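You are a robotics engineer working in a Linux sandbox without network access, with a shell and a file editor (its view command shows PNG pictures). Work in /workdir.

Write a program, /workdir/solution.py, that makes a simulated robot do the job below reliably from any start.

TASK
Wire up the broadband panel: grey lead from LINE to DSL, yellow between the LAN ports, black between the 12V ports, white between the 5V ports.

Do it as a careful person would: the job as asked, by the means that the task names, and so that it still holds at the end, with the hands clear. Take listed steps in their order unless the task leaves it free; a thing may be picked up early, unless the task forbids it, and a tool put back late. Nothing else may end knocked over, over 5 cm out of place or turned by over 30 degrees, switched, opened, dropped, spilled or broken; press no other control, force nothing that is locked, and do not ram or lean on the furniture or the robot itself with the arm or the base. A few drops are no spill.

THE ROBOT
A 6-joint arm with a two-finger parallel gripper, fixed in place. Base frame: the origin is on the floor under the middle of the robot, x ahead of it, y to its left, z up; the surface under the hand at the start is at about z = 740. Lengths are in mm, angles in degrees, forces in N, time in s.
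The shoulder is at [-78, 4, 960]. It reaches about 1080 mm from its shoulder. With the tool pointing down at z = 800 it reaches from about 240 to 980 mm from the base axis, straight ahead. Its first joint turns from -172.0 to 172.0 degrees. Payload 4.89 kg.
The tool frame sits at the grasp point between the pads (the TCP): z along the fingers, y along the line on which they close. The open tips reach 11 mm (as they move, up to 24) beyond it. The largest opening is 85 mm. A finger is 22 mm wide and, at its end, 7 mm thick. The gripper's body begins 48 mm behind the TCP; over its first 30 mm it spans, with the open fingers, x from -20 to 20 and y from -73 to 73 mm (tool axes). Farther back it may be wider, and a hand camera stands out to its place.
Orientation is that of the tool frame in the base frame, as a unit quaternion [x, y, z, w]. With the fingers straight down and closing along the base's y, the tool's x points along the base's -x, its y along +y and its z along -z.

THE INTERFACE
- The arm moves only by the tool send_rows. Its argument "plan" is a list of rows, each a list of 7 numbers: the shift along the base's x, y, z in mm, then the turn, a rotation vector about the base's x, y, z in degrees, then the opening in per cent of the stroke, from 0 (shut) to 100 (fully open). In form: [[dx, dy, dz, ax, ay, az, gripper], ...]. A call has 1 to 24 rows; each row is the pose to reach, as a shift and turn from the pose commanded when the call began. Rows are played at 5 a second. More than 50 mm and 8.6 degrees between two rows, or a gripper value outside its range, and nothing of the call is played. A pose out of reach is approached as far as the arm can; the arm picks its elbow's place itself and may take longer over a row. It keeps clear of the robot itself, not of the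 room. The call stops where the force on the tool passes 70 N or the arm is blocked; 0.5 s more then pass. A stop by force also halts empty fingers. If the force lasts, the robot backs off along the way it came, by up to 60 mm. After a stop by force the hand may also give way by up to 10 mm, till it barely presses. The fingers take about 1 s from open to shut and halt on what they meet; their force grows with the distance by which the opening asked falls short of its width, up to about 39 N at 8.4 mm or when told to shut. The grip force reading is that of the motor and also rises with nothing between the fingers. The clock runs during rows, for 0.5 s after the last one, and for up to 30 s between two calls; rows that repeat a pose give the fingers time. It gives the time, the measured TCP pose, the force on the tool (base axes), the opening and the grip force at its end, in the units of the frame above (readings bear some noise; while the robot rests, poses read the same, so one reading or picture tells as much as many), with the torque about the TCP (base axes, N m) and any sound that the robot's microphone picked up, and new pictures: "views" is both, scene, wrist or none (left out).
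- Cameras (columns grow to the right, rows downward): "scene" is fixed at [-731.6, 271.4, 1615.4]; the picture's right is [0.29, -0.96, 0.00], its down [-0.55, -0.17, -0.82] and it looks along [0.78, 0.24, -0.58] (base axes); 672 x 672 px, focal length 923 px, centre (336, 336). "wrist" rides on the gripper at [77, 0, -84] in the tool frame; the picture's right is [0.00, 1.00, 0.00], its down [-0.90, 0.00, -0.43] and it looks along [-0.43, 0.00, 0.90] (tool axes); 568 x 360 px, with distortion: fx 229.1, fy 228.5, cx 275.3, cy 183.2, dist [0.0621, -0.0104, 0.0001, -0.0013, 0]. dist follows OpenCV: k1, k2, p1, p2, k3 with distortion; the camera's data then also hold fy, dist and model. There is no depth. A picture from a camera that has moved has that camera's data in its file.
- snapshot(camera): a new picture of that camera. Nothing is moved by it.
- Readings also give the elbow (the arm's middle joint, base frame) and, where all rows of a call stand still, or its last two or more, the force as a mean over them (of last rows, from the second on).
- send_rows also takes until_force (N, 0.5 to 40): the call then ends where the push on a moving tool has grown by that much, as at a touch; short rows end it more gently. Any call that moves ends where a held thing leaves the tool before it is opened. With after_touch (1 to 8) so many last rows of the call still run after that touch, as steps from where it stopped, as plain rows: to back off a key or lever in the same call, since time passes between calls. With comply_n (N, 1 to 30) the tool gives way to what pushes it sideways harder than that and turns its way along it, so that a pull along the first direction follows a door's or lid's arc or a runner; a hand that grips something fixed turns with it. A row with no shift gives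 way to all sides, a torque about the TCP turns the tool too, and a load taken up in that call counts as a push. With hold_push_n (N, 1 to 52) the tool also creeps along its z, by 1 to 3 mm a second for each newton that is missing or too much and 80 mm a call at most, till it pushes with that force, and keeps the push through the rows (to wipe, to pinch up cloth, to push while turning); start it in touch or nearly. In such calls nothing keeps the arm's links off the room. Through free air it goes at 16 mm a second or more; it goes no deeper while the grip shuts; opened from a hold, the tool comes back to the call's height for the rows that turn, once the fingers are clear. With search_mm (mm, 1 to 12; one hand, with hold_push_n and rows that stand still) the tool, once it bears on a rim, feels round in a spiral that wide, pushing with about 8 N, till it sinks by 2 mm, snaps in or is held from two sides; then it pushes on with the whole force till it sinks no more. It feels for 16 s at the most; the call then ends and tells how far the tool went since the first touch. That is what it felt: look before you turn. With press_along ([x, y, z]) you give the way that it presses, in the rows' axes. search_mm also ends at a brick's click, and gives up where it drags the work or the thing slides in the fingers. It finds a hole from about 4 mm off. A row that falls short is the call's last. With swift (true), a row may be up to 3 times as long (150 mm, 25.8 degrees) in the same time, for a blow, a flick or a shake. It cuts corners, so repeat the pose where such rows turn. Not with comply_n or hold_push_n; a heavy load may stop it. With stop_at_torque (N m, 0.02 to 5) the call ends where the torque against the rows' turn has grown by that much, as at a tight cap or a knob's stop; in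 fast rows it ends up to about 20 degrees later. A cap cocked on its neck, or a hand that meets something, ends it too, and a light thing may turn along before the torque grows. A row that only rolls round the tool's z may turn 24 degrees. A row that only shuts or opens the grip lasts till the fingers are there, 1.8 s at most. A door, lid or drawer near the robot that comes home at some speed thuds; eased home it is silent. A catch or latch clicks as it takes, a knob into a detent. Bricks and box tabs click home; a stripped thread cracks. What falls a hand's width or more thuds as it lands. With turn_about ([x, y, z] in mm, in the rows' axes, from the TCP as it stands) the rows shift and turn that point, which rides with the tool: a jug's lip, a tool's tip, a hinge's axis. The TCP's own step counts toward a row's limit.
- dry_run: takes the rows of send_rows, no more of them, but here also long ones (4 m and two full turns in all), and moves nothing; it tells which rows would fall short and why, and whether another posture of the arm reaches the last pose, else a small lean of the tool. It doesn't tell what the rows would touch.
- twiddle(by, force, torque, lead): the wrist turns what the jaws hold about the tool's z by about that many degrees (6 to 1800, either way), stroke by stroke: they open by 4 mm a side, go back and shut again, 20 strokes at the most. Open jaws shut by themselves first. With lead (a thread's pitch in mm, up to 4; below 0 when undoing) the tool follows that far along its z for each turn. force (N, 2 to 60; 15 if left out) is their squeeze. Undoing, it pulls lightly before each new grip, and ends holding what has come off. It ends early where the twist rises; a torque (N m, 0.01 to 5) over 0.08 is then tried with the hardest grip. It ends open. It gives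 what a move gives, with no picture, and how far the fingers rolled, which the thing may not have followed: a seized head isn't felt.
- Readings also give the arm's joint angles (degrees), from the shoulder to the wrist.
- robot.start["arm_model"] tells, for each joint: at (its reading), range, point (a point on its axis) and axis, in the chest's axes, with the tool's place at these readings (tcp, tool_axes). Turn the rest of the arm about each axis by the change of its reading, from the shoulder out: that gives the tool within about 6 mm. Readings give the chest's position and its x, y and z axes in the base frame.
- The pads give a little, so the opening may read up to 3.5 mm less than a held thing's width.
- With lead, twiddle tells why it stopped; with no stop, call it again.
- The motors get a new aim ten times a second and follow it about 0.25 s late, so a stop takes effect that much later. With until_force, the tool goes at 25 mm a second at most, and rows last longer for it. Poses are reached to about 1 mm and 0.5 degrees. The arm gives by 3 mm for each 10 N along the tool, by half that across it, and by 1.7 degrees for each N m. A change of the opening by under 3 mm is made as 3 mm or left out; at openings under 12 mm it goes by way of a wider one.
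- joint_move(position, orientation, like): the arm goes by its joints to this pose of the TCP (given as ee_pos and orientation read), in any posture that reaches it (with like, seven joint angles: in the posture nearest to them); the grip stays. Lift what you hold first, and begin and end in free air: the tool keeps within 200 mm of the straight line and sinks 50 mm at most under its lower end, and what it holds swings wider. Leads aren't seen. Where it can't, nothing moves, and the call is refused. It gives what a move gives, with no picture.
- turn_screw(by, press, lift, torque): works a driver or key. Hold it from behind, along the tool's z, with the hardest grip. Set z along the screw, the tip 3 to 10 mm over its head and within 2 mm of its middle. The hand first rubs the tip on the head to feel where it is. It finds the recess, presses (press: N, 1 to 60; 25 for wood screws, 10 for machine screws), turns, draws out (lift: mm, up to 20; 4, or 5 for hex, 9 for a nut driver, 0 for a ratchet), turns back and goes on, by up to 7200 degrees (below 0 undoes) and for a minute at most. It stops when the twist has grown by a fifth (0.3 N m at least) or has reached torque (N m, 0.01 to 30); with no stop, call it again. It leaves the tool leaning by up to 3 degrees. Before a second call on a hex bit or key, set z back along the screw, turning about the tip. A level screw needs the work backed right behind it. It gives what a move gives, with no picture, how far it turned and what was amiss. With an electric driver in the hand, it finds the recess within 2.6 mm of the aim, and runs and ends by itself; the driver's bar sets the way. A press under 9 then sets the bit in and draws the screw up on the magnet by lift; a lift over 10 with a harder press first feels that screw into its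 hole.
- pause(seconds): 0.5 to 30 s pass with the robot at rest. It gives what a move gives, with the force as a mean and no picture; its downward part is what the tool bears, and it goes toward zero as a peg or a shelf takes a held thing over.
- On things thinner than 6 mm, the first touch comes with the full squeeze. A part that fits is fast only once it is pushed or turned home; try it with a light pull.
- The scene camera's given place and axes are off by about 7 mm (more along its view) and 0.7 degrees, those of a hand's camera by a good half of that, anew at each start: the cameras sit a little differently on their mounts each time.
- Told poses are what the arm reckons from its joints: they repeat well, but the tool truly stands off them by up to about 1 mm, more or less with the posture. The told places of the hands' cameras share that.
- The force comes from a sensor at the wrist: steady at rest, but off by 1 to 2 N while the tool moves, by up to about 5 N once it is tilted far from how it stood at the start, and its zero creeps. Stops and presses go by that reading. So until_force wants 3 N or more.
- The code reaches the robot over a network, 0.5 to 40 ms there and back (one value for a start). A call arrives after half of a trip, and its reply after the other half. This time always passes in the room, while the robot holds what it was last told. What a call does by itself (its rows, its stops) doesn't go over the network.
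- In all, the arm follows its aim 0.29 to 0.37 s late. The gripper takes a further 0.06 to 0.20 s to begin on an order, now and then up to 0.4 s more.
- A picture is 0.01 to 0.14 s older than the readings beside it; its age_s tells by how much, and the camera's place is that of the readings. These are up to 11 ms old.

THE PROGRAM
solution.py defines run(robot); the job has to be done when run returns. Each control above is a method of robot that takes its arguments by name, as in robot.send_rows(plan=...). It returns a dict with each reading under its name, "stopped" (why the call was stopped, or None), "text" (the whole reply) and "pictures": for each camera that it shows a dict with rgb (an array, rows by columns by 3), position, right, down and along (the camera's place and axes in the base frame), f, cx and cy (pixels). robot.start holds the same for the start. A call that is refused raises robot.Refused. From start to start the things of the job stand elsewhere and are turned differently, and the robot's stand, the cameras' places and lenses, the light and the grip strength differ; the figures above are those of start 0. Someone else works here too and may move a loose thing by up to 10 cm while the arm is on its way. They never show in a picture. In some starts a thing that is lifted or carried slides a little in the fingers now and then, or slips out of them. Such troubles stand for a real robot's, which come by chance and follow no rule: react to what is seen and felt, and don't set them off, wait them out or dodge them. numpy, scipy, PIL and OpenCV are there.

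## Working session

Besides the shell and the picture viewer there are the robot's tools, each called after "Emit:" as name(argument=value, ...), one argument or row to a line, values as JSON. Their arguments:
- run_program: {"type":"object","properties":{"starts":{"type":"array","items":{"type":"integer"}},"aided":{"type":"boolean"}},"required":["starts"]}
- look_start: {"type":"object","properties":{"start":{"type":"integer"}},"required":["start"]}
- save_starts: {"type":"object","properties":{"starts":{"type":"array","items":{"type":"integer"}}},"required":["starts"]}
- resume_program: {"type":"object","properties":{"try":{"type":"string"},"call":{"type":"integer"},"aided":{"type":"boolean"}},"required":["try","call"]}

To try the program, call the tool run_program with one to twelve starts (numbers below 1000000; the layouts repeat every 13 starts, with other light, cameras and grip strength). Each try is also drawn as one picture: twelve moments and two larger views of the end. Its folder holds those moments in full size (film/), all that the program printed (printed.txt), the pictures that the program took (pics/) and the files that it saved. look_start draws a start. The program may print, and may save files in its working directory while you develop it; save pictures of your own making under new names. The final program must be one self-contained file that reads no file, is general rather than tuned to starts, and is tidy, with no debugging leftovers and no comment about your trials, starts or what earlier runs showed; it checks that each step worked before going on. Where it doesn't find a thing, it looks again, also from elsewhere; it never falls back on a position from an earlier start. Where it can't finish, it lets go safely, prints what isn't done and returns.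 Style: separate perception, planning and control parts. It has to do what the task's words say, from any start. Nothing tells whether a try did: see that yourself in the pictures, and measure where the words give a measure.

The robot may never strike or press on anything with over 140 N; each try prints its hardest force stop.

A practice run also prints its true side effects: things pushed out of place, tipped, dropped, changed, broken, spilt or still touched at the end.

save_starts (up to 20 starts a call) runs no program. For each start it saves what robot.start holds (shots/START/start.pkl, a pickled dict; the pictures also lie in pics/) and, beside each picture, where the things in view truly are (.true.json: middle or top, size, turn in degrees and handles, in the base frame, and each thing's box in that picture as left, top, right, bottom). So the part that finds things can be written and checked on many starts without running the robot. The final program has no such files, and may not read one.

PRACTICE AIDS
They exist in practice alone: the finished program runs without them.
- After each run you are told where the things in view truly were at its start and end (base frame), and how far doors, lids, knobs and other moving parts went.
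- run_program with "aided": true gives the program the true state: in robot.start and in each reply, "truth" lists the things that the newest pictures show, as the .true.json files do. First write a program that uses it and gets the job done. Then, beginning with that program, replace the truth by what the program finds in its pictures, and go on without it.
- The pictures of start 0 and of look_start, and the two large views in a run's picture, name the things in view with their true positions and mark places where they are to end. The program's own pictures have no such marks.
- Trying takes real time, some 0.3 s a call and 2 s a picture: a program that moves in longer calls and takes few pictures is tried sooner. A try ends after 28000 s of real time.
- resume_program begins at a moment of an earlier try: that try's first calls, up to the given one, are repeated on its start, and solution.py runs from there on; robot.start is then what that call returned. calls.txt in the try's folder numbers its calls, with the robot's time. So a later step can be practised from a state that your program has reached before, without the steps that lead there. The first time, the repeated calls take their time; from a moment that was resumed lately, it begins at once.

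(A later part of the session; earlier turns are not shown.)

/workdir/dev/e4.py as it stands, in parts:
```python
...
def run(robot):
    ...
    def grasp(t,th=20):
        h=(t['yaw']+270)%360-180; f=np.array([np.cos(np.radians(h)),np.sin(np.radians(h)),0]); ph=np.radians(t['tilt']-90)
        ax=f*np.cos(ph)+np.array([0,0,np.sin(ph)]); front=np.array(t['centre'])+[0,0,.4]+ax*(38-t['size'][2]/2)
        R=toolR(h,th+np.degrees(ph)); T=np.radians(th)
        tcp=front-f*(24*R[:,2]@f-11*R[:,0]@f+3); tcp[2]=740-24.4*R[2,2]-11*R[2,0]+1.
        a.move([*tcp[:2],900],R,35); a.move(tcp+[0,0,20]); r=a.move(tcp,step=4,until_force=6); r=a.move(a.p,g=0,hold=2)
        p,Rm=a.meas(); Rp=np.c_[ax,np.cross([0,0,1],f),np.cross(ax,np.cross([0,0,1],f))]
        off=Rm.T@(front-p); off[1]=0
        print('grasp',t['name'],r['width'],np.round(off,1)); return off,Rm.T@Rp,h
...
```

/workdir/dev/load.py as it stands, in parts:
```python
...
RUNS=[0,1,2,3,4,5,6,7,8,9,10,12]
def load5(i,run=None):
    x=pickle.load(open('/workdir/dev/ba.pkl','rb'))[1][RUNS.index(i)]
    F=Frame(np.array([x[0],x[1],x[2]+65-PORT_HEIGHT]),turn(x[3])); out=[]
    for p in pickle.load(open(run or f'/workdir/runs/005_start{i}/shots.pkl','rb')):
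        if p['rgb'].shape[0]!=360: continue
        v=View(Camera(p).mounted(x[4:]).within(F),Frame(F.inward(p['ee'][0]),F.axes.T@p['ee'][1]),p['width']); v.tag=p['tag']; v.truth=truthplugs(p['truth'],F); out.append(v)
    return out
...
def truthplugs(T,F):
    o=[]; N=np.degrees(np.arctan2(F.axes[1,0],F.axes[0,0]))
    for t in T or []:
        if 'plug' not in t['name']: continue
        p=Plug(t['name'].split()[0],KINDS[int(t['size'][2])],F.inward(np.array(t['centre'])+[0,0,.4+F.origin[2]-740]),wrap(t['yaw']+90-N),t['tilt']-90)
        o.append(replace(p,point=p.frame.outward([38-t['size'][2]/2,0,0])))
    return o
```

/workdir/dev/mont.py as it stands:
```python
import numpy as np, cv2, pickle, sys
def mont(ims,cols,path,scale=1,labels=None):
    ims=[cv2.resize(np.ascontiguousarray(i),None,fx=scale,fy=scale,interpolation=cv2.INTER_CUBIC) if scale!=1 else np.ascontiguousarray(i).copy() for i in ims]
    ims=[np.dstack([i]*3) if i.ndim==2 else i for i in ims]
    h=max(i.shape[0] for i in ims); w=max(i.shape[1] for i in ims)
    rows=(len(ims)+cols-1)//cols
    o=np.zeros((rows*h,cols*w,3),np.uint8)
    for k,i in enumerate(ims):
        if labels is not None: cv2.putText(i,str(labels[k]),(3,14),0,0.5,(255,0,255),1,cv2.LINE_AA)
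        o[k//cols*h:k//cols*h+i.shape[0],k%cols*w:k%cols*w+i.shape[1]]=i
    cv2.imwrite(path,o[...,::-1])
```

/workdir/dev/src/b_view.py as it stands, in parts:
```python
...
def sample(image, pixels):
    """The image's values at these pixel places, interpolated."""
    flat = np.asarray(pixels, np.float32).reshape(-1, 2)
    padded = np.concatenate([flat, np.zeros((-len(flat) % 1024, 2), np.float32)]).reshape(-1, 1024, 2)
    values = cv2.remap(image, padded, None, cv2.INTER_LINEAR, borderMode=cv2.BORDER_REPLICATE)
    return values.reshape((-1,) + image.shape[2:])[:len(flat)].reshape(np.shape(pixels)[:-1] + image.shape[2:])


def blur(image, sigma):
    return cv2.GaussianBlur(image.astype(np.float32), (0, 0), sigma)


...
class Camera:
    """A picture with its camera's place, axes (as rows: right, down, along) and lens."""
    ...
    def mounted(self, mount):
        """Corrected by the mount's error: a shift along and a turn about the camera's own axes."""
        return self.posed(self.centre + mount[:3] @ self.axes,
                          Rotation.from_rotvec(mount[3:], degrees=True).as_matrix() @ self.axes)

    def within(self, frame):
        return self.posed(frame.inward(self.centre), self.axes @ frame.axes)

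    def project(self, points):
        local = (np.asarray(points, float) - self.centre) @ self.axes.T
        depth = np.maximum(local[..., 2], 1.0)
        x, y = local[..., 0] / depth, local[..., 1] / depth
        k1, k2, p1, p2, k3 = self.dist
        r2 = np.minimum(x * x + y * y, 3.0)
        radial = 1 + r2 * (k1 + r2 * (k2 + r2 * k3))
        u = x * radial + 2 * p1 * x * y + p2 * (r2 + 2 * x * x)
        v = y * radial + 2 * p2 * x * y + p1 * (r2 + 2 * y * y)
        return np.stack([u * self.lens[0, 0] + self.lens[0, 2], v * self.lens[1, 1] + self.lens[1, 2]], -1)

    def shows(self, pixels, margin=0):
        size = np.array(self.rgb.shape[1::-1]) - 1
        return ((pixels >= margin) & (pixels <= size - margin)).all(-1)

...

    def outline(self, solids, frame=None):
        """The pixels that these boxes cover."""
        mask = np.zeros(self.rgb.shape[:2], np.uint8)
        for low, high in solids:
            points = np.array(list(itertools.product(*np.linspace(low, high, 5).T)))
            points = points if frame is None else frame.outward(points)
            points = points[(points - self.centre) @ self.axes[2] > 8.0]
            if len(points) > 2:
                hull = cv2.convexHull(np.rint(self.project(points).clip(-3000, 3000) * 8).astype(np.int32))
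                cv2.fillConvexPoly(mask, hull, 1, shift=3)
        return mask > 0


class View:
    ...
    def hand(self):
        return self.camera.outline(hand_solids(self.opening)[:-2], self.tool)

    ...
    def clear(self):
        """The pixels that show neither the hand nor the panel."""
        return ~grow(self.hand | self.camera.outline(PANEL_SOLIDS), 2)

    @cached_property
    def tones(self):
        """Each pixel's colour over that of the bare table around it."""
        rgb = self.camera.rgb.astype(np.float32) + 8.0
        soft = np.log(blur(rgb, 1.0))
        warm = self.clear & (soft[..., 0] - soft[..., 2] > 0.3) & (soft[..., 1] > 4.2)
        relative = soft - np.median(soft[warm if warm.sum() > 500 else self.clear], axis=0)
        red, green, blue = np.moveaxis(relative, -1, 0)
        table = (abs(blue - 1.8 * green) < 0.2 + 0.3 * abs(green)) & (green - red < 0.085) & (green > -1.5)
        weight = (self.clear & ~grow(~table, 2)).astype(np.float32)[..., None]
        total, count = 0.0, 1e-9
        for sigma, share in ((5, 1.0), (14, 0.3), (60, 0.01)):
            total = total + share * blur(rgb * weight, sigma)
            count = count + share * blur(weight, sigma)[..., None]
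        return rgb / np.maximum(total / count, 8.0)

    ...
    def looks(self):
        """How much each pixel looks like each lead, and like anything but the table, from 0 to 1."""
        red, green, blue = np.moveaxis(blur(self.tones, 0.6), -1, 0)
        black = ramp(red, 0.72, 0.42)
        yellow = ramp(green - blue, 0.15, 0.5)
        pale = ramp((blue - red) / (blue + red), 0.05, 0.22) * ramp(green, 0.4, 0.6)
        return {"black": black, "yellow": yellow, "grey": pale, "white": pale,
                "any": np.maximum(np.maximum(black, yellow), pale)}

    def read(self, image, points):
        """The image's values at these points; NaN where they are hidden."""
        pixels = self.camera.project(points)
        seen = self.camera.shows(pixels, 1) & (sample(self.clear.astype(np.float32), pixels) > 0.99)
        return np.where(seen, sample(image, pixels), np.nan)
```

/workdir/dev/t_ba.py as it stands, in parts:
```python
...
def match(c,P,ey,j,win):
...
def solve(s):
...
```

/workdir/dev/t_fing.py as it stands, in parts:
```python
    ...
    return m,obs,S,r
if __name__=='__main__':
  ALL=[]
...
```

View /tmp/a.png

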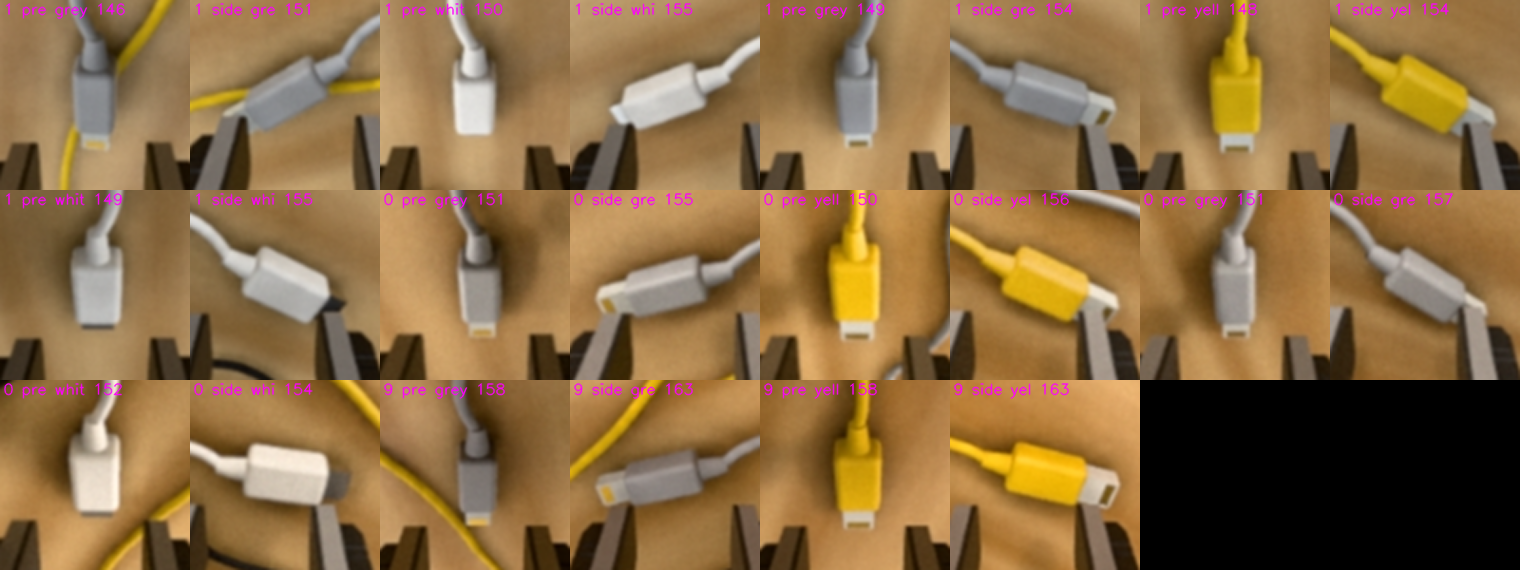

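View /tmp/b.png

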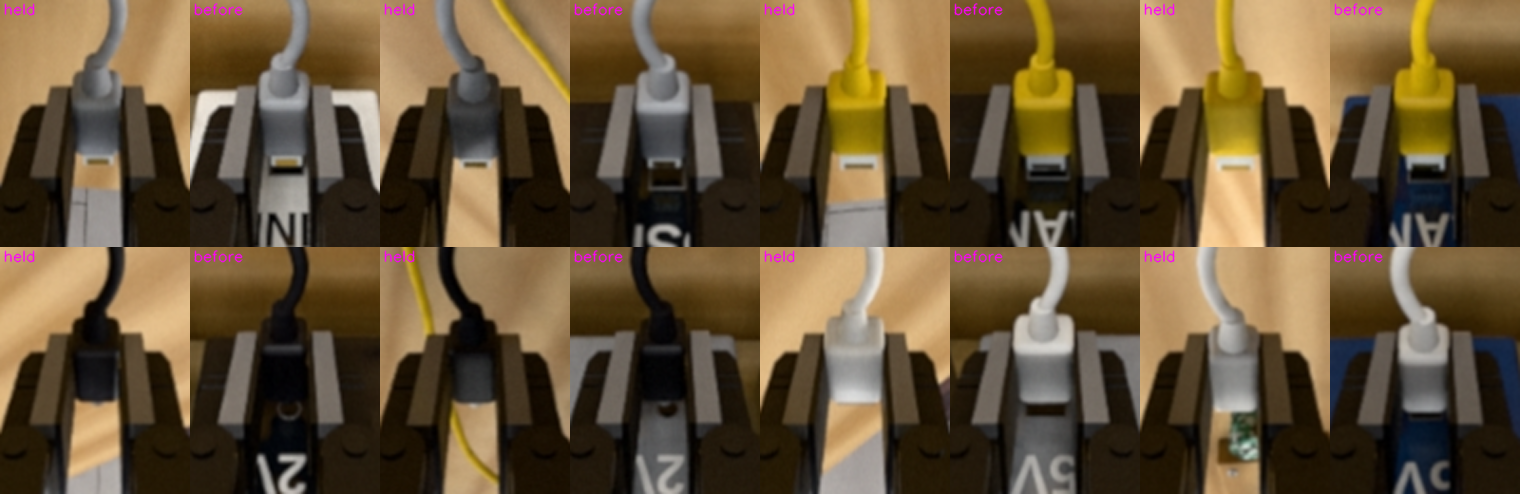

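```bash
cd /workdir/dev; cat > src/c_panel.py <<'E'
# ----------------------------------------------------------------------------------------------
# Perception: the panel, and how the wrist camera sits on its mount
# ----------------------------------------------------------------------------------------------

def climb(seeds, score, spreads, size=500):
    """The best parameters found by sampling ever closer round the best of the seeds, and their score."""
    random = np.random.default_rng(0)
    crowd = np.array(seeds, float)
    for spread, keep in zip(spreads, np.geomspace(min(40, size // 12), 3, len(spreads)).astype(int)):
        best = crowd[np.argsort(-score(crowd))[:keep]]
        children = np.repeat(best, size // len(best), axis=0)
        crowd = np.r_[best, children + random.normal(size=children.shape) * spread]
    scores = score(crowd)
    return crowd[scores.argmax()], float(scores.max())


def panel_frame(x, y, z, heading):
    return Frame(np.array([x, y, z], float), turn(heading))


def surface_maps(rgb):
    """How blue, wooden, dark and pale each pixel is."""
    soft = blur(rgb, 1.0)
    warmth, light = np.log((soft[..., 0] + 12) / (soft[..., 2] + 12)), soft.mean(axis=2)
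    blue = ramp(warmth, -0.09, -0.41)
    maps = {"blue": blue, "wood": ramp(warmth, 0.26, 0.58) * ramp(light, 30, 70),
            "dark": ramp(light, 90, 50) * (1 - blue), "pale": ramp(warmth, 0.45, 0.21) * ramp(light, 66, 114) * (1 - blue)}
    return {name: blur(values, 2.0) for name, values in maps.items()}


def panel_samples():
    """Groups of points on the panel and before it, with the look that each group should have."""
    groups, wood = [], []
    for left, right, top, look in BOXES:
        front = [(0, y, z) for y in np.linspace(left - 4, right + 4, 7) for z in (40, 52, 74, 100, top - 4)]
        lid = [(x, y, top) for y in np.linspace(left - 4, right + 4, 5) for x in (8, 34)]
        groups.append((look, np.array(front + lid, float)))
        wood += [(BOX_DEPTH, y, top + 12) for y in (left - 10, right + 10)]
    wood += [(x, y, z) for x, z in ((-40, 0), (-100, 0), (0, 22)) for y in np.linspace(-260, 260, 12)]
    return groups + [("wood", np.array(wood, float))]


def locate_panel(cameras, table):
    """The panel's rough place (x, y, z, heading) in the base frame, from the colours of its boxes; or None."""
    maps, groups = [surface_maps(camera.rgb) for camera in cameras], panel_samples()

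    def score(places):
        cos, sin = np.cos(np.radians(places[:, 2:])), np.sin(np.radians(places[:, 2:]))
        total = 0.0
        for look, (x, y, z) in ((look, points.T) for look, points in groups):
            points = np.stack(np.broadcast_arrays(places[:, :1] + cos * x - sin * y,
                                                  places[:, 1:2] + sin * x + cos * y, table + z), -1)
            for camera, looks in zip(cameras, maps):
                pixels = camera.project(points)
                total = total + np.where(camera.shows(pixels), sample(looks[look], pixels), 0.3).mean(axis=1)
        return total / (len(groups) * len(cameras))

    left, right, top, _ = BOXES[-1]
    blue_middle = np.array([10.0, (left + right) / 2, top - 40])
    seeds = []
    for camera, looks in zip(cameras, maps):
        _, _, stats, middles = cv2.connectedComponentsWithStats((looks["blue"] > 0.5).astype(np.uint8))
        for middle in middles[1:][stats[1:, cv2.CC_STAT_AREA] > 150]:
            point = camera.meets(middle, table + blue_middle[2])[0]
            if np.hypot(*point[:2]) < 1400:
                seeds += [[*(point - turn(heading) @ blue_middle)[:2], heading] for heading in range(-180, 180, 6)]
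    if not seeds:
        return None
    (x, y, heading), quality = climb(seeds, score, np.geomspace(25, 2, 9)[:, None] * [1, 1, 0.29], 600)
    return np.array([x, y, table, wrap(heading)]) if quality > 0.5 else None


def peak_offset(before, peak, after):
    """Where the parabola through three samples has its top, in samples from the middle one."""
    return np.clip(0.5 * (before - after) / np.minimum(before - 2 * peak + after, -1e-6), -0.5, 0.5)


class FingerEdges:
    """The edges of the pads in one picture: they show where the camera sits on the hand."""

    def __init__(self, camera, opening):
        """The camera is given in the tool frame."""
        self.camera = camera
        self.warmth = camera.rgb[..., 0] - np.float32(0.6) * camera.rgb[..., 2]
        tip, rows = finger_reach(opening) + PADS[3], []
        for side in (-1, 1):
            y = side * (opening / 2 + PADS[2])
            rows += [((-PAD_HALF_WIDTH, y, z), (0, 0, 1), (-1, -3 * side, 0)) for z in np.linspace(tip - 33, tip - 5, 10)]
            rows += [((x, y, tip + PADS[0]), (1, 0, 0), (0, -side, 0.3)) for x in np.linspace(-7, 7, 6)]
            rows += [((PAD_HALF_WIDTH, y + side * t, tip + PADS[1]), (0, 1, 0), (0.3, 0, 1)) for t in np.linspace(2.5, 5.5, 6)]
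        self.points, along, outward = np.array(rows, float).transpose(1, 0, 2)
        pixels = camera.project(self.points)
        normals = (camera.project(self.points + 0.5 * along) - pixels)[:, ::-1] * [-1, 1]
        signs = np.sign(((camera.project(self.points + 0.3 * outward) - pixels) * normals).sum(axis=1))
        self.normals = normals * (signs / np.linalg.norm(normals, axis=1))[:, None]
        self.found = self.strong = None

    def contrast(self, shifts):
        """How well the edges fit with the camera shifted by each of these amounts."""
        pixels = self.camera.project(self.points - (shifts @ self.camera.axes)[:, None])
        soft = blur(self.warmth, 1.0)
        return (sample(soft, pixels + 2 * self.normals) - sample(soft, pixels - 2 * self.normals)).mean(axis=1)

    def measure(self, mount):
        pixels = self.camera.mounted(mount).project(self.points)
        steps = np.arange(-3.5, 3.6, 0.25)
        profiles = sample(self.warmth, pixels[:, None] + steps[:, None] * self.normals[:, None])
        slopes = profiles[:, 8:] - profiles[:, :-8]
        rows, best = np.arange(len(slopes)), slopes[:, 1:-1].argmax(axis=1) + 1
        offsets = steps[4 + best] + 0.25 * peak_offset(*(slopes[rows, best + k] for k in (-1, 0, 1)))
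        self.found, self.strong = pixels + offsets[:, None] * self.normals, slopes[rows, best] > 15

    def misfit(self, mount):
        return ((self.camera.mounted(mount).project(self.points) - self.found) * self.normals).sum(axis=1) * self.strong


def match_port(camera, port, window):
    """The pixel at which a camera, given in the panel frame, shows a port's middle; or None."""
    middle, fine = np.array([0.0, port.y, PORT_HEIGHT]), 3
    distance = np.linalg.norm(middle - camera.centre)
    if distance > 330 or not camera.shows(camera.project(middle), 22):
        return None

    def grid(margin):
        return np.meshgrid(*(np.arange(-n, n + 1) / fine for n in np.rint((np.array(port.hole) / 2 + margin) * fine)))

    y, z = grid(4)
    outside = (np.hypot(y, z) - port.hole[0] / 2 if port.kind.round
               else np.maximum(abs(y) - port.hole[0] / 2, abs(z) - port.hole[1] / 2))
    hole, rim = (ramp(outside, edge + 0.5 / fine, edge - 0.5 / fine) for edge in (0.0, 1.1))
    template = blur(rim - hole if port.rim else -hole, fine * 0.9 * distance / camera.lens[0, 0])
    y, z = grid(4 + window)
    front = sample(camera.rgb.min(axis=2).astype(np.float32), camera.project(middle + np.stack([0 * y, y, z], -1)))
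    fit = cv2.matchTemplate(front, template, cv2.TM_CCOEFF_NORMED)
    row, column = np.unravel_index(fit.argmax(), fit.shape)
    if fit[row, column] < 0.75 or not (0 < row < fit.shape[0] - 1 and 0 < column < fit.shape[1] - 1):
        return None
    place = np.array([column + peak_offset(*fit[row, column - 1:column + 2]), row + peak_offset(*fit[row - 1:row + 2, column])])
    return camera.project(middle + np.r_[0.0, (place - (np.array(fit.shape[::-1]) - 1) / 2) / fine])


class Calibration:
    """The panel's place in the base frame and the error of the camera's mount, fitted together."""

    def __init__(self, place, fingers):
        self.place, self.fingers = np.array(place, float), fingers
        steps = np.arange(-12, 12.1)
        shifts = np.array(list(itertools.product(steps, steps, steps[::2])))
        self.mount = np.r_[shifts[sum(edges.contrast(shifts) for edges in fingers).argmax()], 0, 0, 0]
        self.cameras, self.matches = [], []
        for _ in range(2):
            self.fit()

    @property
    def frame(self):
        return panel_frame(*self.place)

    def refine(self, cameras, windows):
        """Take in more pictures of the ports, and search these in ever smaller windows."""
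        self.cameras += cameras
        for window in windows:
            placed = [camera.mounted(self.mount).within(self.frame) for camera in self.cameras]
            found = [(index, port, match_port(camera, port, window)) for index, camera in enumerate(placed) for port in PORTS]
            self.matches = [match for match in found if match[2] is not None]
            self.fit()

    def port_misfits(self, place, mount):
        placed = [camera.mounted(mount).within(panel_frame(*place)) for camera in self.cameras]
        return np.array([placed[index].project([0.0, port.y, PORT_HEIGHT]) - pixel
                         for index, port, pixel in self.matches]).reshape(-1, 2)

    def fit(self):
        def misfits(values):
            place, mount = values[:4], values[4:]
            return np.concatenate([self.port_misfits(place, mount).ravel() / 0.3, (place - self.place) / 100, mount[:3] / 5,
                                   mount[3:] / 0.3] + [edges.misfit(mount) / 0.5 for edges in self.fingers])

        for edges in self.fingers:
            edges.measure(self.mount)
        values = least_squares(misfits, np.r_[self.place, self.mount], loss="soft_l1", x_scale="jac").x
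        self.place, self.mount = values[:4], values[4:]

    def confirmed(self):
        """The ports that were seen where the fit puts them."""
        close = np.linalg.norm(self.port_misfits(self.place, self.mount), axis=1) < 1.2
        return {port for (_, port, _), good in zip(self.matches, close) if good}


E
python - <<'E'
import re
s=open('/workdir/dev/src/b_view.py').read()
s=s.replace('''    def outline(self, solids''','''    def meets(self, pixels, height):
        """Where these pixels' rays come down to a height; far off if they don't."""
        rays = self.rays(pixels)
        return self.centre + rays * ((height - self.centre[2]) / np.minimum(rays[:, 2:], -1e-3))

    def outline(self, solids''')
s=s.replace('''        depth = np.maximum(local[..., 2], 1.0)
''','''        depth = np.maximum(local[..., 2], 1e-3)
''')
open('/workdir/dev/src/b_view.py','w').write(s)
E
cat > t_c.py <<'E'
exec(open('/workdir/dev/load.py').read())
import time
PADS=[1.5,-1.6,.4,float(sys.argv[1])]
out={}
for i in RUNS:
    t0=time.time()
    d=pickle.load(open(f'/workdir/shots/{i}/start.pkl','rb')); cams=[Camera(p) for p in d['pictures'].values()]
    pl=locate_panel(cams,740.)
    S=pickle.load(open(f'/workdir/runs/005_start{i}/shots.pkl','rb'))
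    tag=lambda t:[p for p in S if p['tag']==t and p['rgb'].shape[0]==360]
    c=Calibration(pl,[FingerEdges(Camera(p).within(Frame(*p['ee'])),p['width']) for p in tag('fing')[:2]]); m0=c.mount.copy()
    p2=locate_panel([Camera(p).mounted(c.mount) for p in tag('obl')],740.)
    c.place=p2.copy()
    c.refine([Camera(p) for p in tag('obl')],(16,5)); p3=c.place.copy(); n3=len(c.confirmed())
    c.refine([Camera(p) for p in tag('port')],(5,3))
    e=lambda p:np.r_[c.frame.inward(p[:3]),p[3]-c.place[3]].round(1)
    print(i,e(pl),e(p2),e(p3),n3,c.place,c.mount,len(c.matches),len(c.confirmed()),'%.2f %.1fs'%(c.port_misfits(c.place,c.mount).std(),time.time()-t0))
    out[i]=(c.place,c.mount)
print(np.mean([np.r_[a,b] for a,b in out.values()],0),np.std([a[2] for a,b in out.values()]))
pickle.dump(out,open('/workdir/dev/cal.pkl','wb'))
E
python t_c.py 0
```

```text
0 [-9.8  0.6  1.4 -0.1] [-0.4  1.4  1.4  1.7] [ 0.1  0.2 -0.1  0.1] 7 [304.86 698.6  738.6   44.91] [ 7.76 -0.11  2.28  0.21 -0.02  0.19] 39 8 0.18 1.5s
1 [9.5 0.9 1.  1.1] [-2.8 -1.1  1.   0.6] [-0.2  0.  -0.2 -0.1] 8 [659.46 328.84 739.03   0.05] [ 3.45 -2.31  4.2   0.27 -0.09 -0.12] 35 8 0.23 1.5sTraceback (most recent call last):
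  File "/workdir/dev/t_c.py", line 13, in <module>
    c.place=p2.copy()
            ^^^^^^^
AttributeError: 'NoneType' object has no attribute 'copy'
```

```bash
cd /workdir/dev; sed -i 's/^    p2=locate.*/    p2=pl/; s/(16,5)/(30,8,4)/' t_c.py; python t_c.py 0; python t_c.py 1.4 | tail -1
```

```text
0 [-9.8  0.6  1.4 -0.1] [-9.8  0.6  1.4 -0.1] [ 0.1  0.2 -0.1  0.1] 7 [304.86 698.6  738.59  44.91] [ 7.76 -0.11  2.29  0.21 -0.02  0.19] 39 8 0.18 1.4s
1 [9.5 0.9 1.  1.1] [9.5 0.9 1.  1.1] [-0.2  0.  -0.2 -0.1] 8 [659.47 328.84 739.03   0.05] [ 3.43 -2.3   4.21  0.27 -0.09 -0.12] 35 8 0.23 1.4s
2 [ 6.3 23.   2.1  0.5] [ 6.3 23.   2.1  0.5] [ 0.7  0.6 -0.9  0. ] 6 [304.05 698.95 737.93  45.06] [ 3.26  5.55 -2.07  0.48 -0.17  0.02] 39 8 0.26 1.4s
3 [11.2 -0.   1.5  0.1] [11.2 -0.   1.5  0.1] [ 0.2 -0.1 -0.1 -0. ] 7 [304.46 698.81 738.52  45.03] [-0.28 -1.79  3.64 -0.02 -0.06 -0.06] 32 8 0.25 1.3s
4 [8.6 6.5 1.8 1.5] [8.6 6.5 1.8 1.5] [ 0.4  0.6  0.4 -0. ] 7 [660.55 278.84 738.23   0.05] [ 2.78  2.09  6.65 -0.05 -0.31  0.45] 38 8 0.30 1.4s
5 [ 4.9  0.5  1.1 -0.3] [ 4.9  0.5  1.1 -0.3] [0.1 0.2 0.  0. ] 7 [659.69 328.75 738.89  -0.02] [-0.94 -3.57 -1.   -0.01 -0.03  0.22] 35 8 0.20 1.3s
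6 [ 9.9 -0.1  1.   0.2] [ 9.9 -0.1  1.   0.2] [-0.1  0.1  0.1  0.1] 7 [ 328.58 -759.56  739.01  -90.03] [-2.2  -6.49 -2.83  0.12 -0.26  0.33] 35 8 0.17 1.3s
7 [10.5 -5.6  2.1  1.4] [10.5 -5.6  2.1  1.4] [-0.2 -0.3 -0.3 -0.1] 6 [658.43 278.27 737.94  -0.04] [-0.35  0.65  0.41  0.03 -0.07  0.01] 30 7 0.21 1.2s
8 [-1.  -2.6  1.5  0.1] [-1.  -2.6  1.5  0.1] [ 0.  -0.1  0.   0. ] 7 [304.64 699.44 738.46  45.06] [ 1.14 -2.49 -4.05  0.04 -0.06 -0.1 ] 40 8 0.19 1.2s
9 [-6.6 -9.3  1.1  0.9] [-6.6 -9.3  1.1  0.9] [-0.3  0.4  0.1 -0. ] 6 [809.37 278.33 738.88  -0.02] [ 2.56 -1.28 -6.14 -0.49  0.04 -0.18] 40 8 0.15 1.4s
10 [-4.3  0.3  1.   2.2] [-4.3  0.3  1.   2.2] [ 0.2  0.  -0.1 -0.2] 7 [304.24 699.78 739.    45.05] [ 0.31 -1.4   3.46  0.04 -0.04 -0.03] 41 8 0.18 1.4s
12 [ 0.8 -3.4  1.2  0.2] [ 0.8 -3.4  1.2  0.2] [0.  0.2 0.  0.1] 7 [ 804.98 -268.97  738.78  -44.93] [-0.08 -1.61 -2.12  0.01 -0.21  0.11] 38 8 0.21 1.3s
[508.61 330.01 738.6    7.51   1.45  -1.06   0.2    0.05  -0.11   0.07] 0.3810406620456176
[508.81 330.07 737.38   7.52   1.44  -1.67   1.25   0.03  -0.11   0.08] 0.3846050850377932
```

```bash
cd /workdir/dev; python - <<'E'
s=open('src/c_panel.py').read()
s=s.replace("finger_reach(opening) + PADS[3], []","finger_reach(opening), []").replace("opening / 2 + PADS[2]","opening / 2 + 0.4").replace("tip + PADS[0]","tip - 0.1").replace("tip + PADS[1]","tip - 3.2")
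open('src/c_panel.py','w').write(s)
s=open('load.py').read()
s=s.replace("""    x=pickle.load(open('/workdir/dev/ba.pkl','rb'))[1][RUNS.index(i)]
    F=Frame(np.array([x[0],x[1],x[2]+65-PORT_HEIGHT]),turn(x[3])); out=[]""","""    x=np.r_[pickle.load(open('/workdir/dev/cal.pkl','rb'))[i]]
    F=panel_frame(*x[:4]); out=[]""").replace("[0,0,.4+F.origin[2]-740]","[0,0,.4]")
open('load.py','w').write(s)
E
python t_c.py 0 | tail -1
cat > /tmp/v2.py <<'E'
exec(open('/workdir/dev/load.py').read())
import json
print(json.load(open('/workdir/shots/1/pics/000_scene.true.json'))['things'][:3])
ims=[];lab=[]
for i in (1,3,5,8):
    V=load5(i)
    for v in V:
        if v.tag[:3] not in('sid',): continue
        c=v.tag.split()[1]
        T=[t for t in v.truth if t.colour==c]
        if not T: continue
        tip=v.tool.outward([0,0,40])
        t=min(T,key=lambda t:np.linalg.norm(t.middle-tip))
        u=v.camera.project(t.middle).round().astype(int)
        im=cv2.resize(cv2.getRectSubPix(v.camera.rgb,(91,71),(float(u[0]),float(u[1]))),None,fx=4,fy=4,interpolation=cv2.INTER_CUBIC)
        w=t.kind.width/2;a,b,h=t.kind.tip
        for lo,hi in(((-28,-w,-6.5),(0,w,6.5)),((0,-b/2,-h/2),(a,b/2,h/2)),((-38,-3,-3),(-38,3,3))):
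            for q in (v.camera.project(t.frame.outward(corners(lo,hi)))-u+[45.5,35.5])*4-.5: cv2.circle(im,tuple(q.round().astype(int)),1,(255,0,0),-1)
        ims.append(im);lab.append('%d %s %.1f %.0f'%(i,v.tag[:8],t.middle[2],t.pitch))
mont(ims[:16],4,'/tmp/a.png',1,lab)
E
python /tmp/v2.py
```

```text
[508.38 329.93 739.95   7.51   1.47  -0.32  -0.99   0.04  -0.1    0.07] 0.37256118987922104
[{'name': 'grey lead', 'centre': [445.0, 367.0, 743.0], 'corners': [[462.0, 275.0, 749.0], [433.0, 461.0, 747.0], [433.0, 461.0, 747.0], [462.0, 275.0, 749.0]], 'top_z': 749.0, 'box': [253, 479, 365, 574]}, {'name': 'grey lead plug', 'centre': [430.0, 483.0, 746.0], 'size': [14.0, 13.0, 49.0], 'yaw': 8.0, 'tilt': 90, 'foot_top_z': [740.0, 753.0], 'box': [215, 569, 254, 603]}, {'name': 'grey lead plug', 'centre': [465.0, 252.0, 750.0], 'size': [14.0, 13.0, 49.0], 'yaw': -171.0, 'tilt': 93, 'foot_top_z': [741.0, 759.0], 'box': [362, 455, 391, 481]}]
```

View /tmp/a.png

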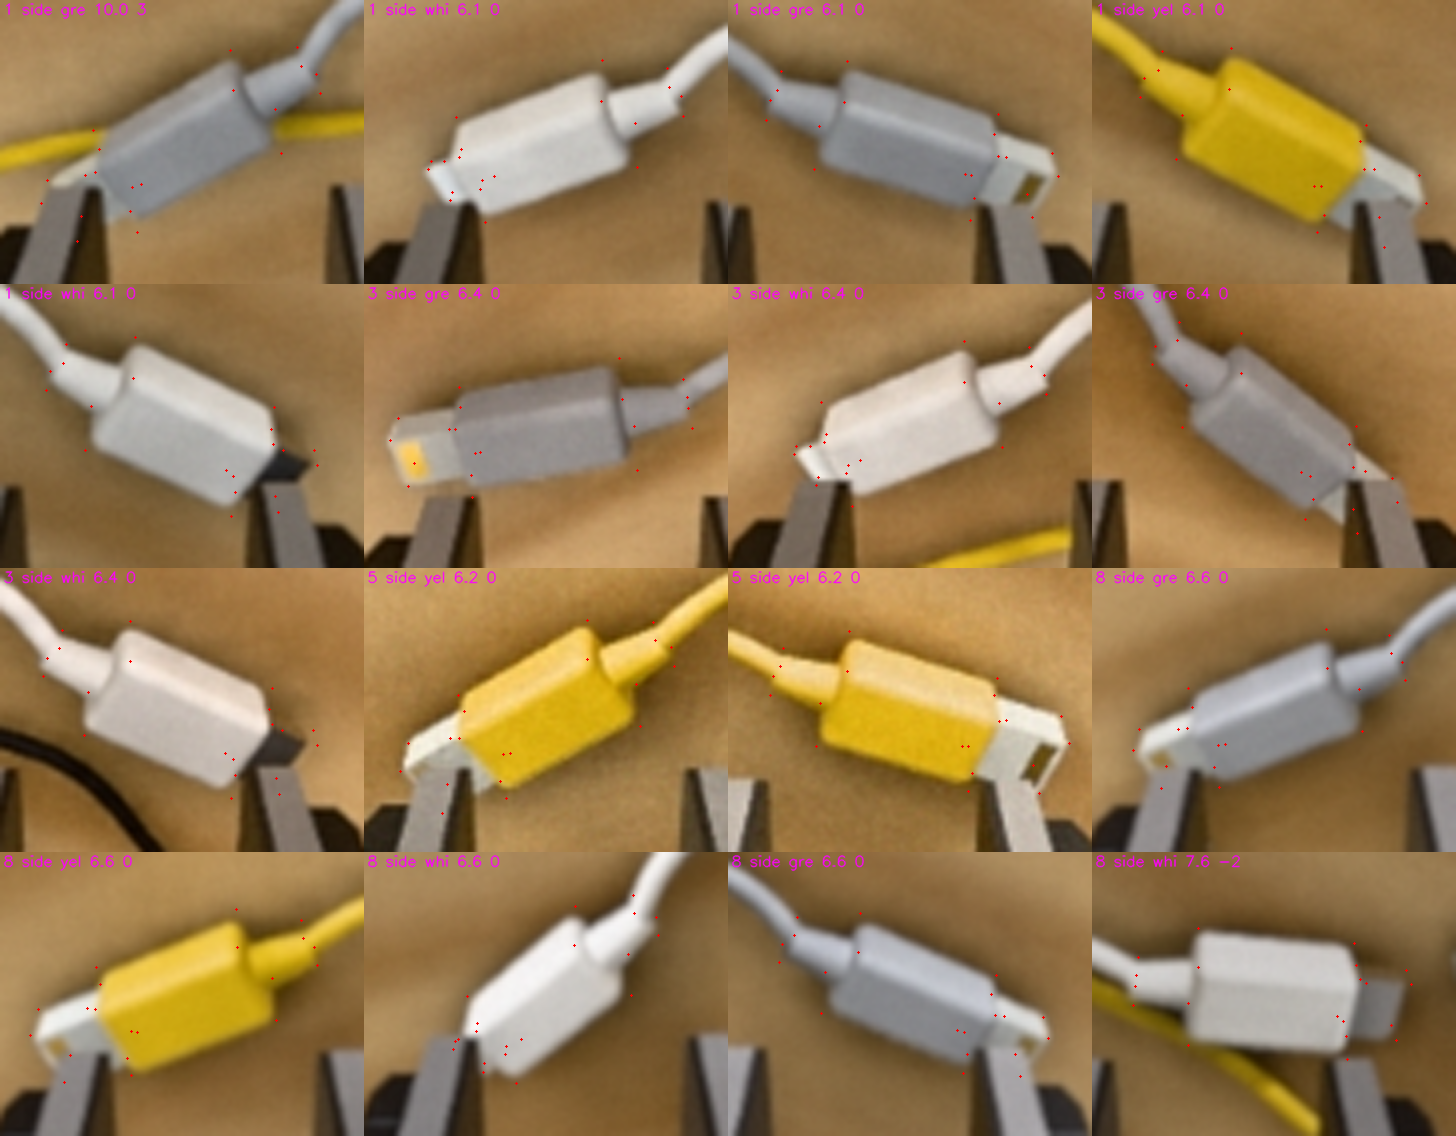

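```bash
cd /workdir/dev; cat > src/d_plugs.py <<'E'
# ----------------------------------------------------------------------------------------------
# Perception: the plugs
# ----------------------------------------------------------------------------------------------

def rounded_box(low, high, radius):
    """Points whose hull is a box with rounded edges."""
    ways = np.array([way for way in itertools.product((0, 1), repeat=3) if any(way)], float)
    ways /= np.linalg.norm(ways, axis=1, keepdims=True)
    inner = corners(np.add(low, radius), np.subtract(high, radius))
    return (inner[:, None] + radius * corners((-1, -1, -1), (1, 1, 1))[:, None] * ways).reshape(-1, 3)


def ring(x, radius):
    angles = np.linspace(0, 2 * np.pi, 10, endpoint=False)
    return np.c_[np.full(10, x), radius * np.cos(angles), radius * np.sin(angles)]


@lru_cache(None)
def plug_parts(kind):
    """A plug's convex parts, each as points in the plug's frame."""
    length, width, height = kind.tip
    low, high = np.array([-BODY_LENGTH, -kind.width / 2, -BODY_HEIGHT / 2]), np.array([0, kind.width / 2, BODY_HEIGHT / 2])
    parts = {"body": rounded_box(low, high, BODY_RADIUS), "box": corners(low, high),
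             "tail": np.r_[ring(-BODY_LENGTH, G['t0']), ring(-TAIL_END, G['t1'])],
             "tip": corners((0, -width / 2, -height / 2), (length, width / 2, height / 2))}
    if kind.round:
        parts["tip"] = np.r_[ring(0, width / 2), ring(length, width / 2)]
    if kind.contacts:
        parts["contacts"] = corners((length - G['c0'], G['cw'] - width / 2, height / 2), (length - G['c1'], width / 2 - G['cw'], height / 2))
    return parts


def outside_by(camera, points, pixels):
    """How far each pixel lies outside the outline of these points, in pixels; below 0 inside."""
    shown = camera.project(points)
    hull = shown[cv2.convexHull(shown.astype(np.float32), returnPoints=False)[:, 0]]
    normals = (np.roll(hull, -1, axis=0) - hull)[:, ::-1] * [1, -1]
    normals /= np.linalg.norm(normals, axis=1, keepdims=True) + 1e-9
    return (normals @ pixels.T - (normals * hull).sum(axis=1)[:, None]).max(axis=0)


def cover(distance, softness=0.6):
    return 0.5 - 0.5 * np.tanh(distance / (2 * softness))


class Patch:
    """The pixels round a plug in one view, to be explained by a drawing of the plug."""

    def __init__(self, view, plug, margin=6, held=False):
        self.camera = view.camera
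        parts = plug_parts(plug.kind)
        hull = plug.frame.outward(np.r_[parts["box"], parts["tip"], parts["tail"]])
        shown = self.camera.project(hull)
        low, high = np.rint(shown.min(axis=0) - margin).clip(0, 2000), np.rint(shown.max(axis=0) + margin).clip(0, 2000)
        pixels = np.stack(np.meshgrid(*(np.arange(a, b + 1) for a, b in zip(low, high))), -1).reshape(-1, 2)
        pixels = pixels[self.camera.shows(pixels) & (outside_by(self.camera, hull, pixels) < margin)]
        cord = plug.frame.outward(np.r_[ring(-TAIL_END - 1, 2.5), ring(-TAIL_END - 8, 6.0)])
        pixels = pixels[outside_by(self.camera, cord, pixels) > 1]
        columns, rows = pixels.astype(int).T
        seen = ~view.hand[rows, columns] if held else view.clear[rows, columns]
        self.pixels = pixels[seen]
        self.colours = np.sqrt(self.camera.rgb[rows, columns][seen] + 8.0)
        self.table = np.sqrt(view.table[rows, columns, 1][seen])
        self.weights = np.ones(len(self.pixels))
        self.paints = {}

    def layers(self, plug):
        """How much of each pixel each surface of the plug takes up, and what is left for the background."""
        parts, eye = plug_parts(plug.kind), plug.frame.inward(self.camera.centre)

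        def distance(points):
            return outside_by(self.camera, plug.frame.outward(points), self.pixels)

        box = parts["box"]
        faces = {}
        for axis, name in enumerate(("end", "side", "top")):
            level = box[:, axis].max() if eye[axis] > box[:, axis].mean() else box[:, axis].min()
            if abs(eye[axis] - box[:, axis].mean()) > np.ptp(box[:, axis]) / 2:
                faces[name] = cover(distance(box[box[:, axis] == level]).clip(None, 8), G['fs'])
        shades = {"body": {name: share / sum(faces.values()) for name, share in faces.items()},
                  "tail": {"tail": 1.0}, "tip": {"tip": 1.0}}
        if "contacts" in parts:
            contacts = cover(distance(parts["contacts"]))
            shades["tip"] = {"tip": 1 - contacts, "contacts": contacts}
        order = (("tip", "body", "tail") if eye[0] > 0 else ("tail", "body", "tip") if eye[0] < -BODY_LENGTH
                 else ("body", "tip", "tail"))
        layers, left = {}, np.ones(len(self.pixels))
        for part in order:
            taken = left * cover(distance(parts[part]))
            layers.update({name: taken * share for name, share in shades[part].items()})
            left = left - taken
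        along = self.pixels @ np.subtract(*self.camera.project([plug.point, plug.tail]))
        layers["fading"] = layers.get("top", 0.0) * (along - along.mean()) / (along.std() + 1e-6)
        foot = distance(box[box[:, 2] < 0]).clip(0, None)
        spread = (self.pixels - self.pixels.mean(axis=0)) / 30
        for name, shade in (("table", 1.0), ("shadow", np.exp(-foot / 5)), ("across", spread[:, 0]), ("down", spread[:, 1])):
            layers[name] = left * shade * self.table / self.table.mean()
        return layers

    def errors(self, plug):
        """What is left of each pixel's colour when each surface has the paint that fits best."""
        layers = self.layers(plug)
        shares = np.array(list(layers.values()))
        weighted = shares * self.weights ** 2
        paints = np.linalg.solve(weighted @ shares.T + 1e-3 * np.eye(len(shares)), weighted @ self.colours)
        self.paints = dict(zip(layers, paints))
        return shares.T @ paints - self.colours

    def reweigh(self, plug):
        """Give little weight to pixels that show something else."""
        for _ in range(3):
            squares = (self.errors(plug) ** 2).sum(axis=1)
            self.weights = (1 + squares / (G['k'] * np.median(squares) + G['k0'])) ** -0.5
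        return float(np.mean(np.log1p(squares / 0.5)))


def fit_plug(views, plug, spreads, held=False, rounds=5):
    """The plug's pose that explains these views best. The spreads tell how far each of the steps of
    Plug.changed is likely to be from zero; a step with no spread is left out."""
    spreads = np.array(spreads, float)
    free, step = np.flatnonzero(spreads), np.zeros(6)
    for _ in range(rounds):
        patches = [patch for patch in (Patch(view, plug.changed(step), held=held) for view in views) if len(patch.pixels) > 150]
        for patch in patches:
            patch.reweigh(plug.changed(step))

        def misfits(step):
            moved = plug.changed(step)
            return np.concatenate([(patch.errors(moved) * patch.weights[:, None]).ravel() / G['sig'] for patch in patches]
                                  + [step[free] / spreads[free]])

        for _ in range(2):
            here = misfits(step)
            slopes = np.array([(misfits(step + 0.05 * np.eye(6)[axis]) - here) / 0.05 for axis in free])
            change = 1.3 * np.linalg.solve(slopes @ slopes.T, -slopes @ here)
            step[free] += change / max(1.0, np.max(abs(change) / np.array([1.5, 1.5, 1.5, 6, 6, 10])[free]))
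    return plug.changed(step), patches
E
python - <<'E'
s=open('/workdir/dev/src/b_view.py').read()
s=s.replace('''    def tones(self):
        """Each pixel's colour over that of the bare table around it."""''','''    def table(self):
        """The colour that the bare table has at each pixel."""''')
s=s.replace("return rgb / np.maximum(total / count, 8.0)","return np.maximum(total / count, 8.0)")
s=s.replace("blur(self.tones, 0.6)","blur((self.camera.rgb + 8.0) / self.table, 0.6)")
open('/workdir/dev/src/b_view.py','w').write(s)
s=open('/workdir/dev/src/a_model.py').read()
s=s.replace("import cached_property","import cached_property, lru_cache")
open('/workdir/dev/src/a_model.py','w').write(s)
E
cat > t_d.py <<'E'
import os; os.environ['OPENBLAS_NUM_THREADS']='1'
exec(open('/workdir/dev/load.py').read())
import time
G=dict(t0=4.5,t1=3.3,c0=5.,c1=1.5,cw=1.8,fs=1.,k=4,k0=.2,sig=1.5)
def cases():
    if os.path.exists('/tmp/cases.pkl'): return pickle.load(open('/tmp/cases.pkl','rb'))
    out=[]
    for i in RUNS:
        V=[v for v in load5(i) if v.tag[:3] in('pre','sid')]
        for a,b in zip(V,V[1:]):
            if a.tag[:3]!='pre' or b.tag[:3]!='sid': continue
            T=[t for t in a.truth if t.colour==a.tag.split()[1]]
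            t=min(T,key=lambda t:np.linalg.norm(t.middle-a.tool.outward([0,0,40])))
            a.table;b.table
            out.append((i,[a,b],t))
    pickle.dump(out,open('/tmp/cases.pkl','wb')); return out
def err(p,t): return np.r_[t.frame.axes.T@(p.middle-t.middle),wrap(p.heading-t.heading),p.pitch-t.pitch,p.roll]
def draw(patch,p):
    e=patch.errors(p); c=patch.pixels.astype(int); lo=c.min(0); s=c.max(0)-lo+1; o=[]
    for val in (patch.colours**2-8,(patch.colours+e)**2-8,128+e*60):
        im=np.zeros((s[1],s[0],3),np.uint8); im[c[:,1]-lo[1],c[:,0]-lo[0]]=val.clip(0,255); o.append(im)
    return o
if __name__=='__main__':
    rng=np.random.default_rng(0); E=[]; ims=[]; C=cases(); t0=time.time()
    for i,V,t in C:
        p,P=fit_plug(V,t.changed(rng.normal(size=6)*[1,1,1,3,3,3]),[5,5,5,15,15,15]); E.append(err(p,t))
        if abs(E[-1]/[1.5,1.5,1.2,3,3,8]).max()>1: print(i,t.colour,t.kind.tip[0],E[-1],'%.1f %.0f'%(t.middle[2],t.pitch))
        if len(ims)<60 and len(E)%5==1: ims+=draw(P[0],p)+draw(P[1],p)
    E=np.array(E); print(len(E),(time.time()-t0)/len(E)); K=np.array([t.kind.tip[0] for i,V,t in C])
    for k in set(K): print(k,(K==k).sum(),np.median(E[K==k],0),E[K==k].std(0))
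    mont(ims,12,'/tmp/a.png',1.5)
E
python t_d.py
```

```text
0 yellow 13.0 [-0.42  0.12 -0.51 -0.25  0.57 10.95] 6.5 0
1 grey 11.0 [-0.47  0.02 -0.35  0.65  0.74 12.16] 10.0 3
2 grey 11.0 [-0.21  0.44 -2.    0.63 -0.55  1.21] 7.1 0
2 white 6.0 [-0.66  0.22 -1.8   1.    0.33  4.48] 7.1 0
2 yellow 13.0 [ 0.53 -0.27 -1.56 -0.76  1.43  8.94] 7.1 0
2 grey 11.0 [ 0.02  0.37  0.31 -2.34 -3.28  6.64] 7.1 0
3 grey 11.0 [ 0.52  0.02 -0.8   0.74  0.49  8.69] 6.4 0
4 yellow 13.0 [-0.07 -0.89 -1.04 -0.6   0.97 10.53] 6.7 0
5 yellow 13.0 [-0.23 -0.08  0.22  0.35  1.14  9.08] 6.2 0
6 grey 11.0 [ 0.11 -0.31  0.24  0.94  0.33  9.82] 6.1 0
6 yellow 13.0 [-0.42  0.3  -0.21  0.63 -1.    8.45] 6.1 0
9 grey 11.0 [ 1.03  0.59 -0.31  1.08 -0.14  8.44] 6.2 0
10 yellow 13.0 [-0.97  1.52 -0.91  0.86 -0.54  4.52] 6.0 0
50 0.23379672050476075
6.0 6 [ 0.37  0.08 -0.48  1.01 -0.33  4.6 ] [0.61 0.3  0.71 0.38 0.66 2.06]
9.0 7 [-0.16  0.25  0.19 -0.79 -1.24  1.05] [0.43 0.5  0.56 0.36 0.98 1.85]
10.0 1 [-1.06  0.17  0.33  2.83 -1.44  1.77] [0. 0. 0. 0. 0. 0.]
11.0 19 [ 0.11  0.02 -0.35  0.39 -0.62  3.29] [0.58 0.54 0.61 0.95 0.98 5.41]
13.0 17 [-0.15  0.12 -0.21 -0.22  0.01  4.52] [0.46 0.72 0.55 0.47 1.27 5.84]
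```

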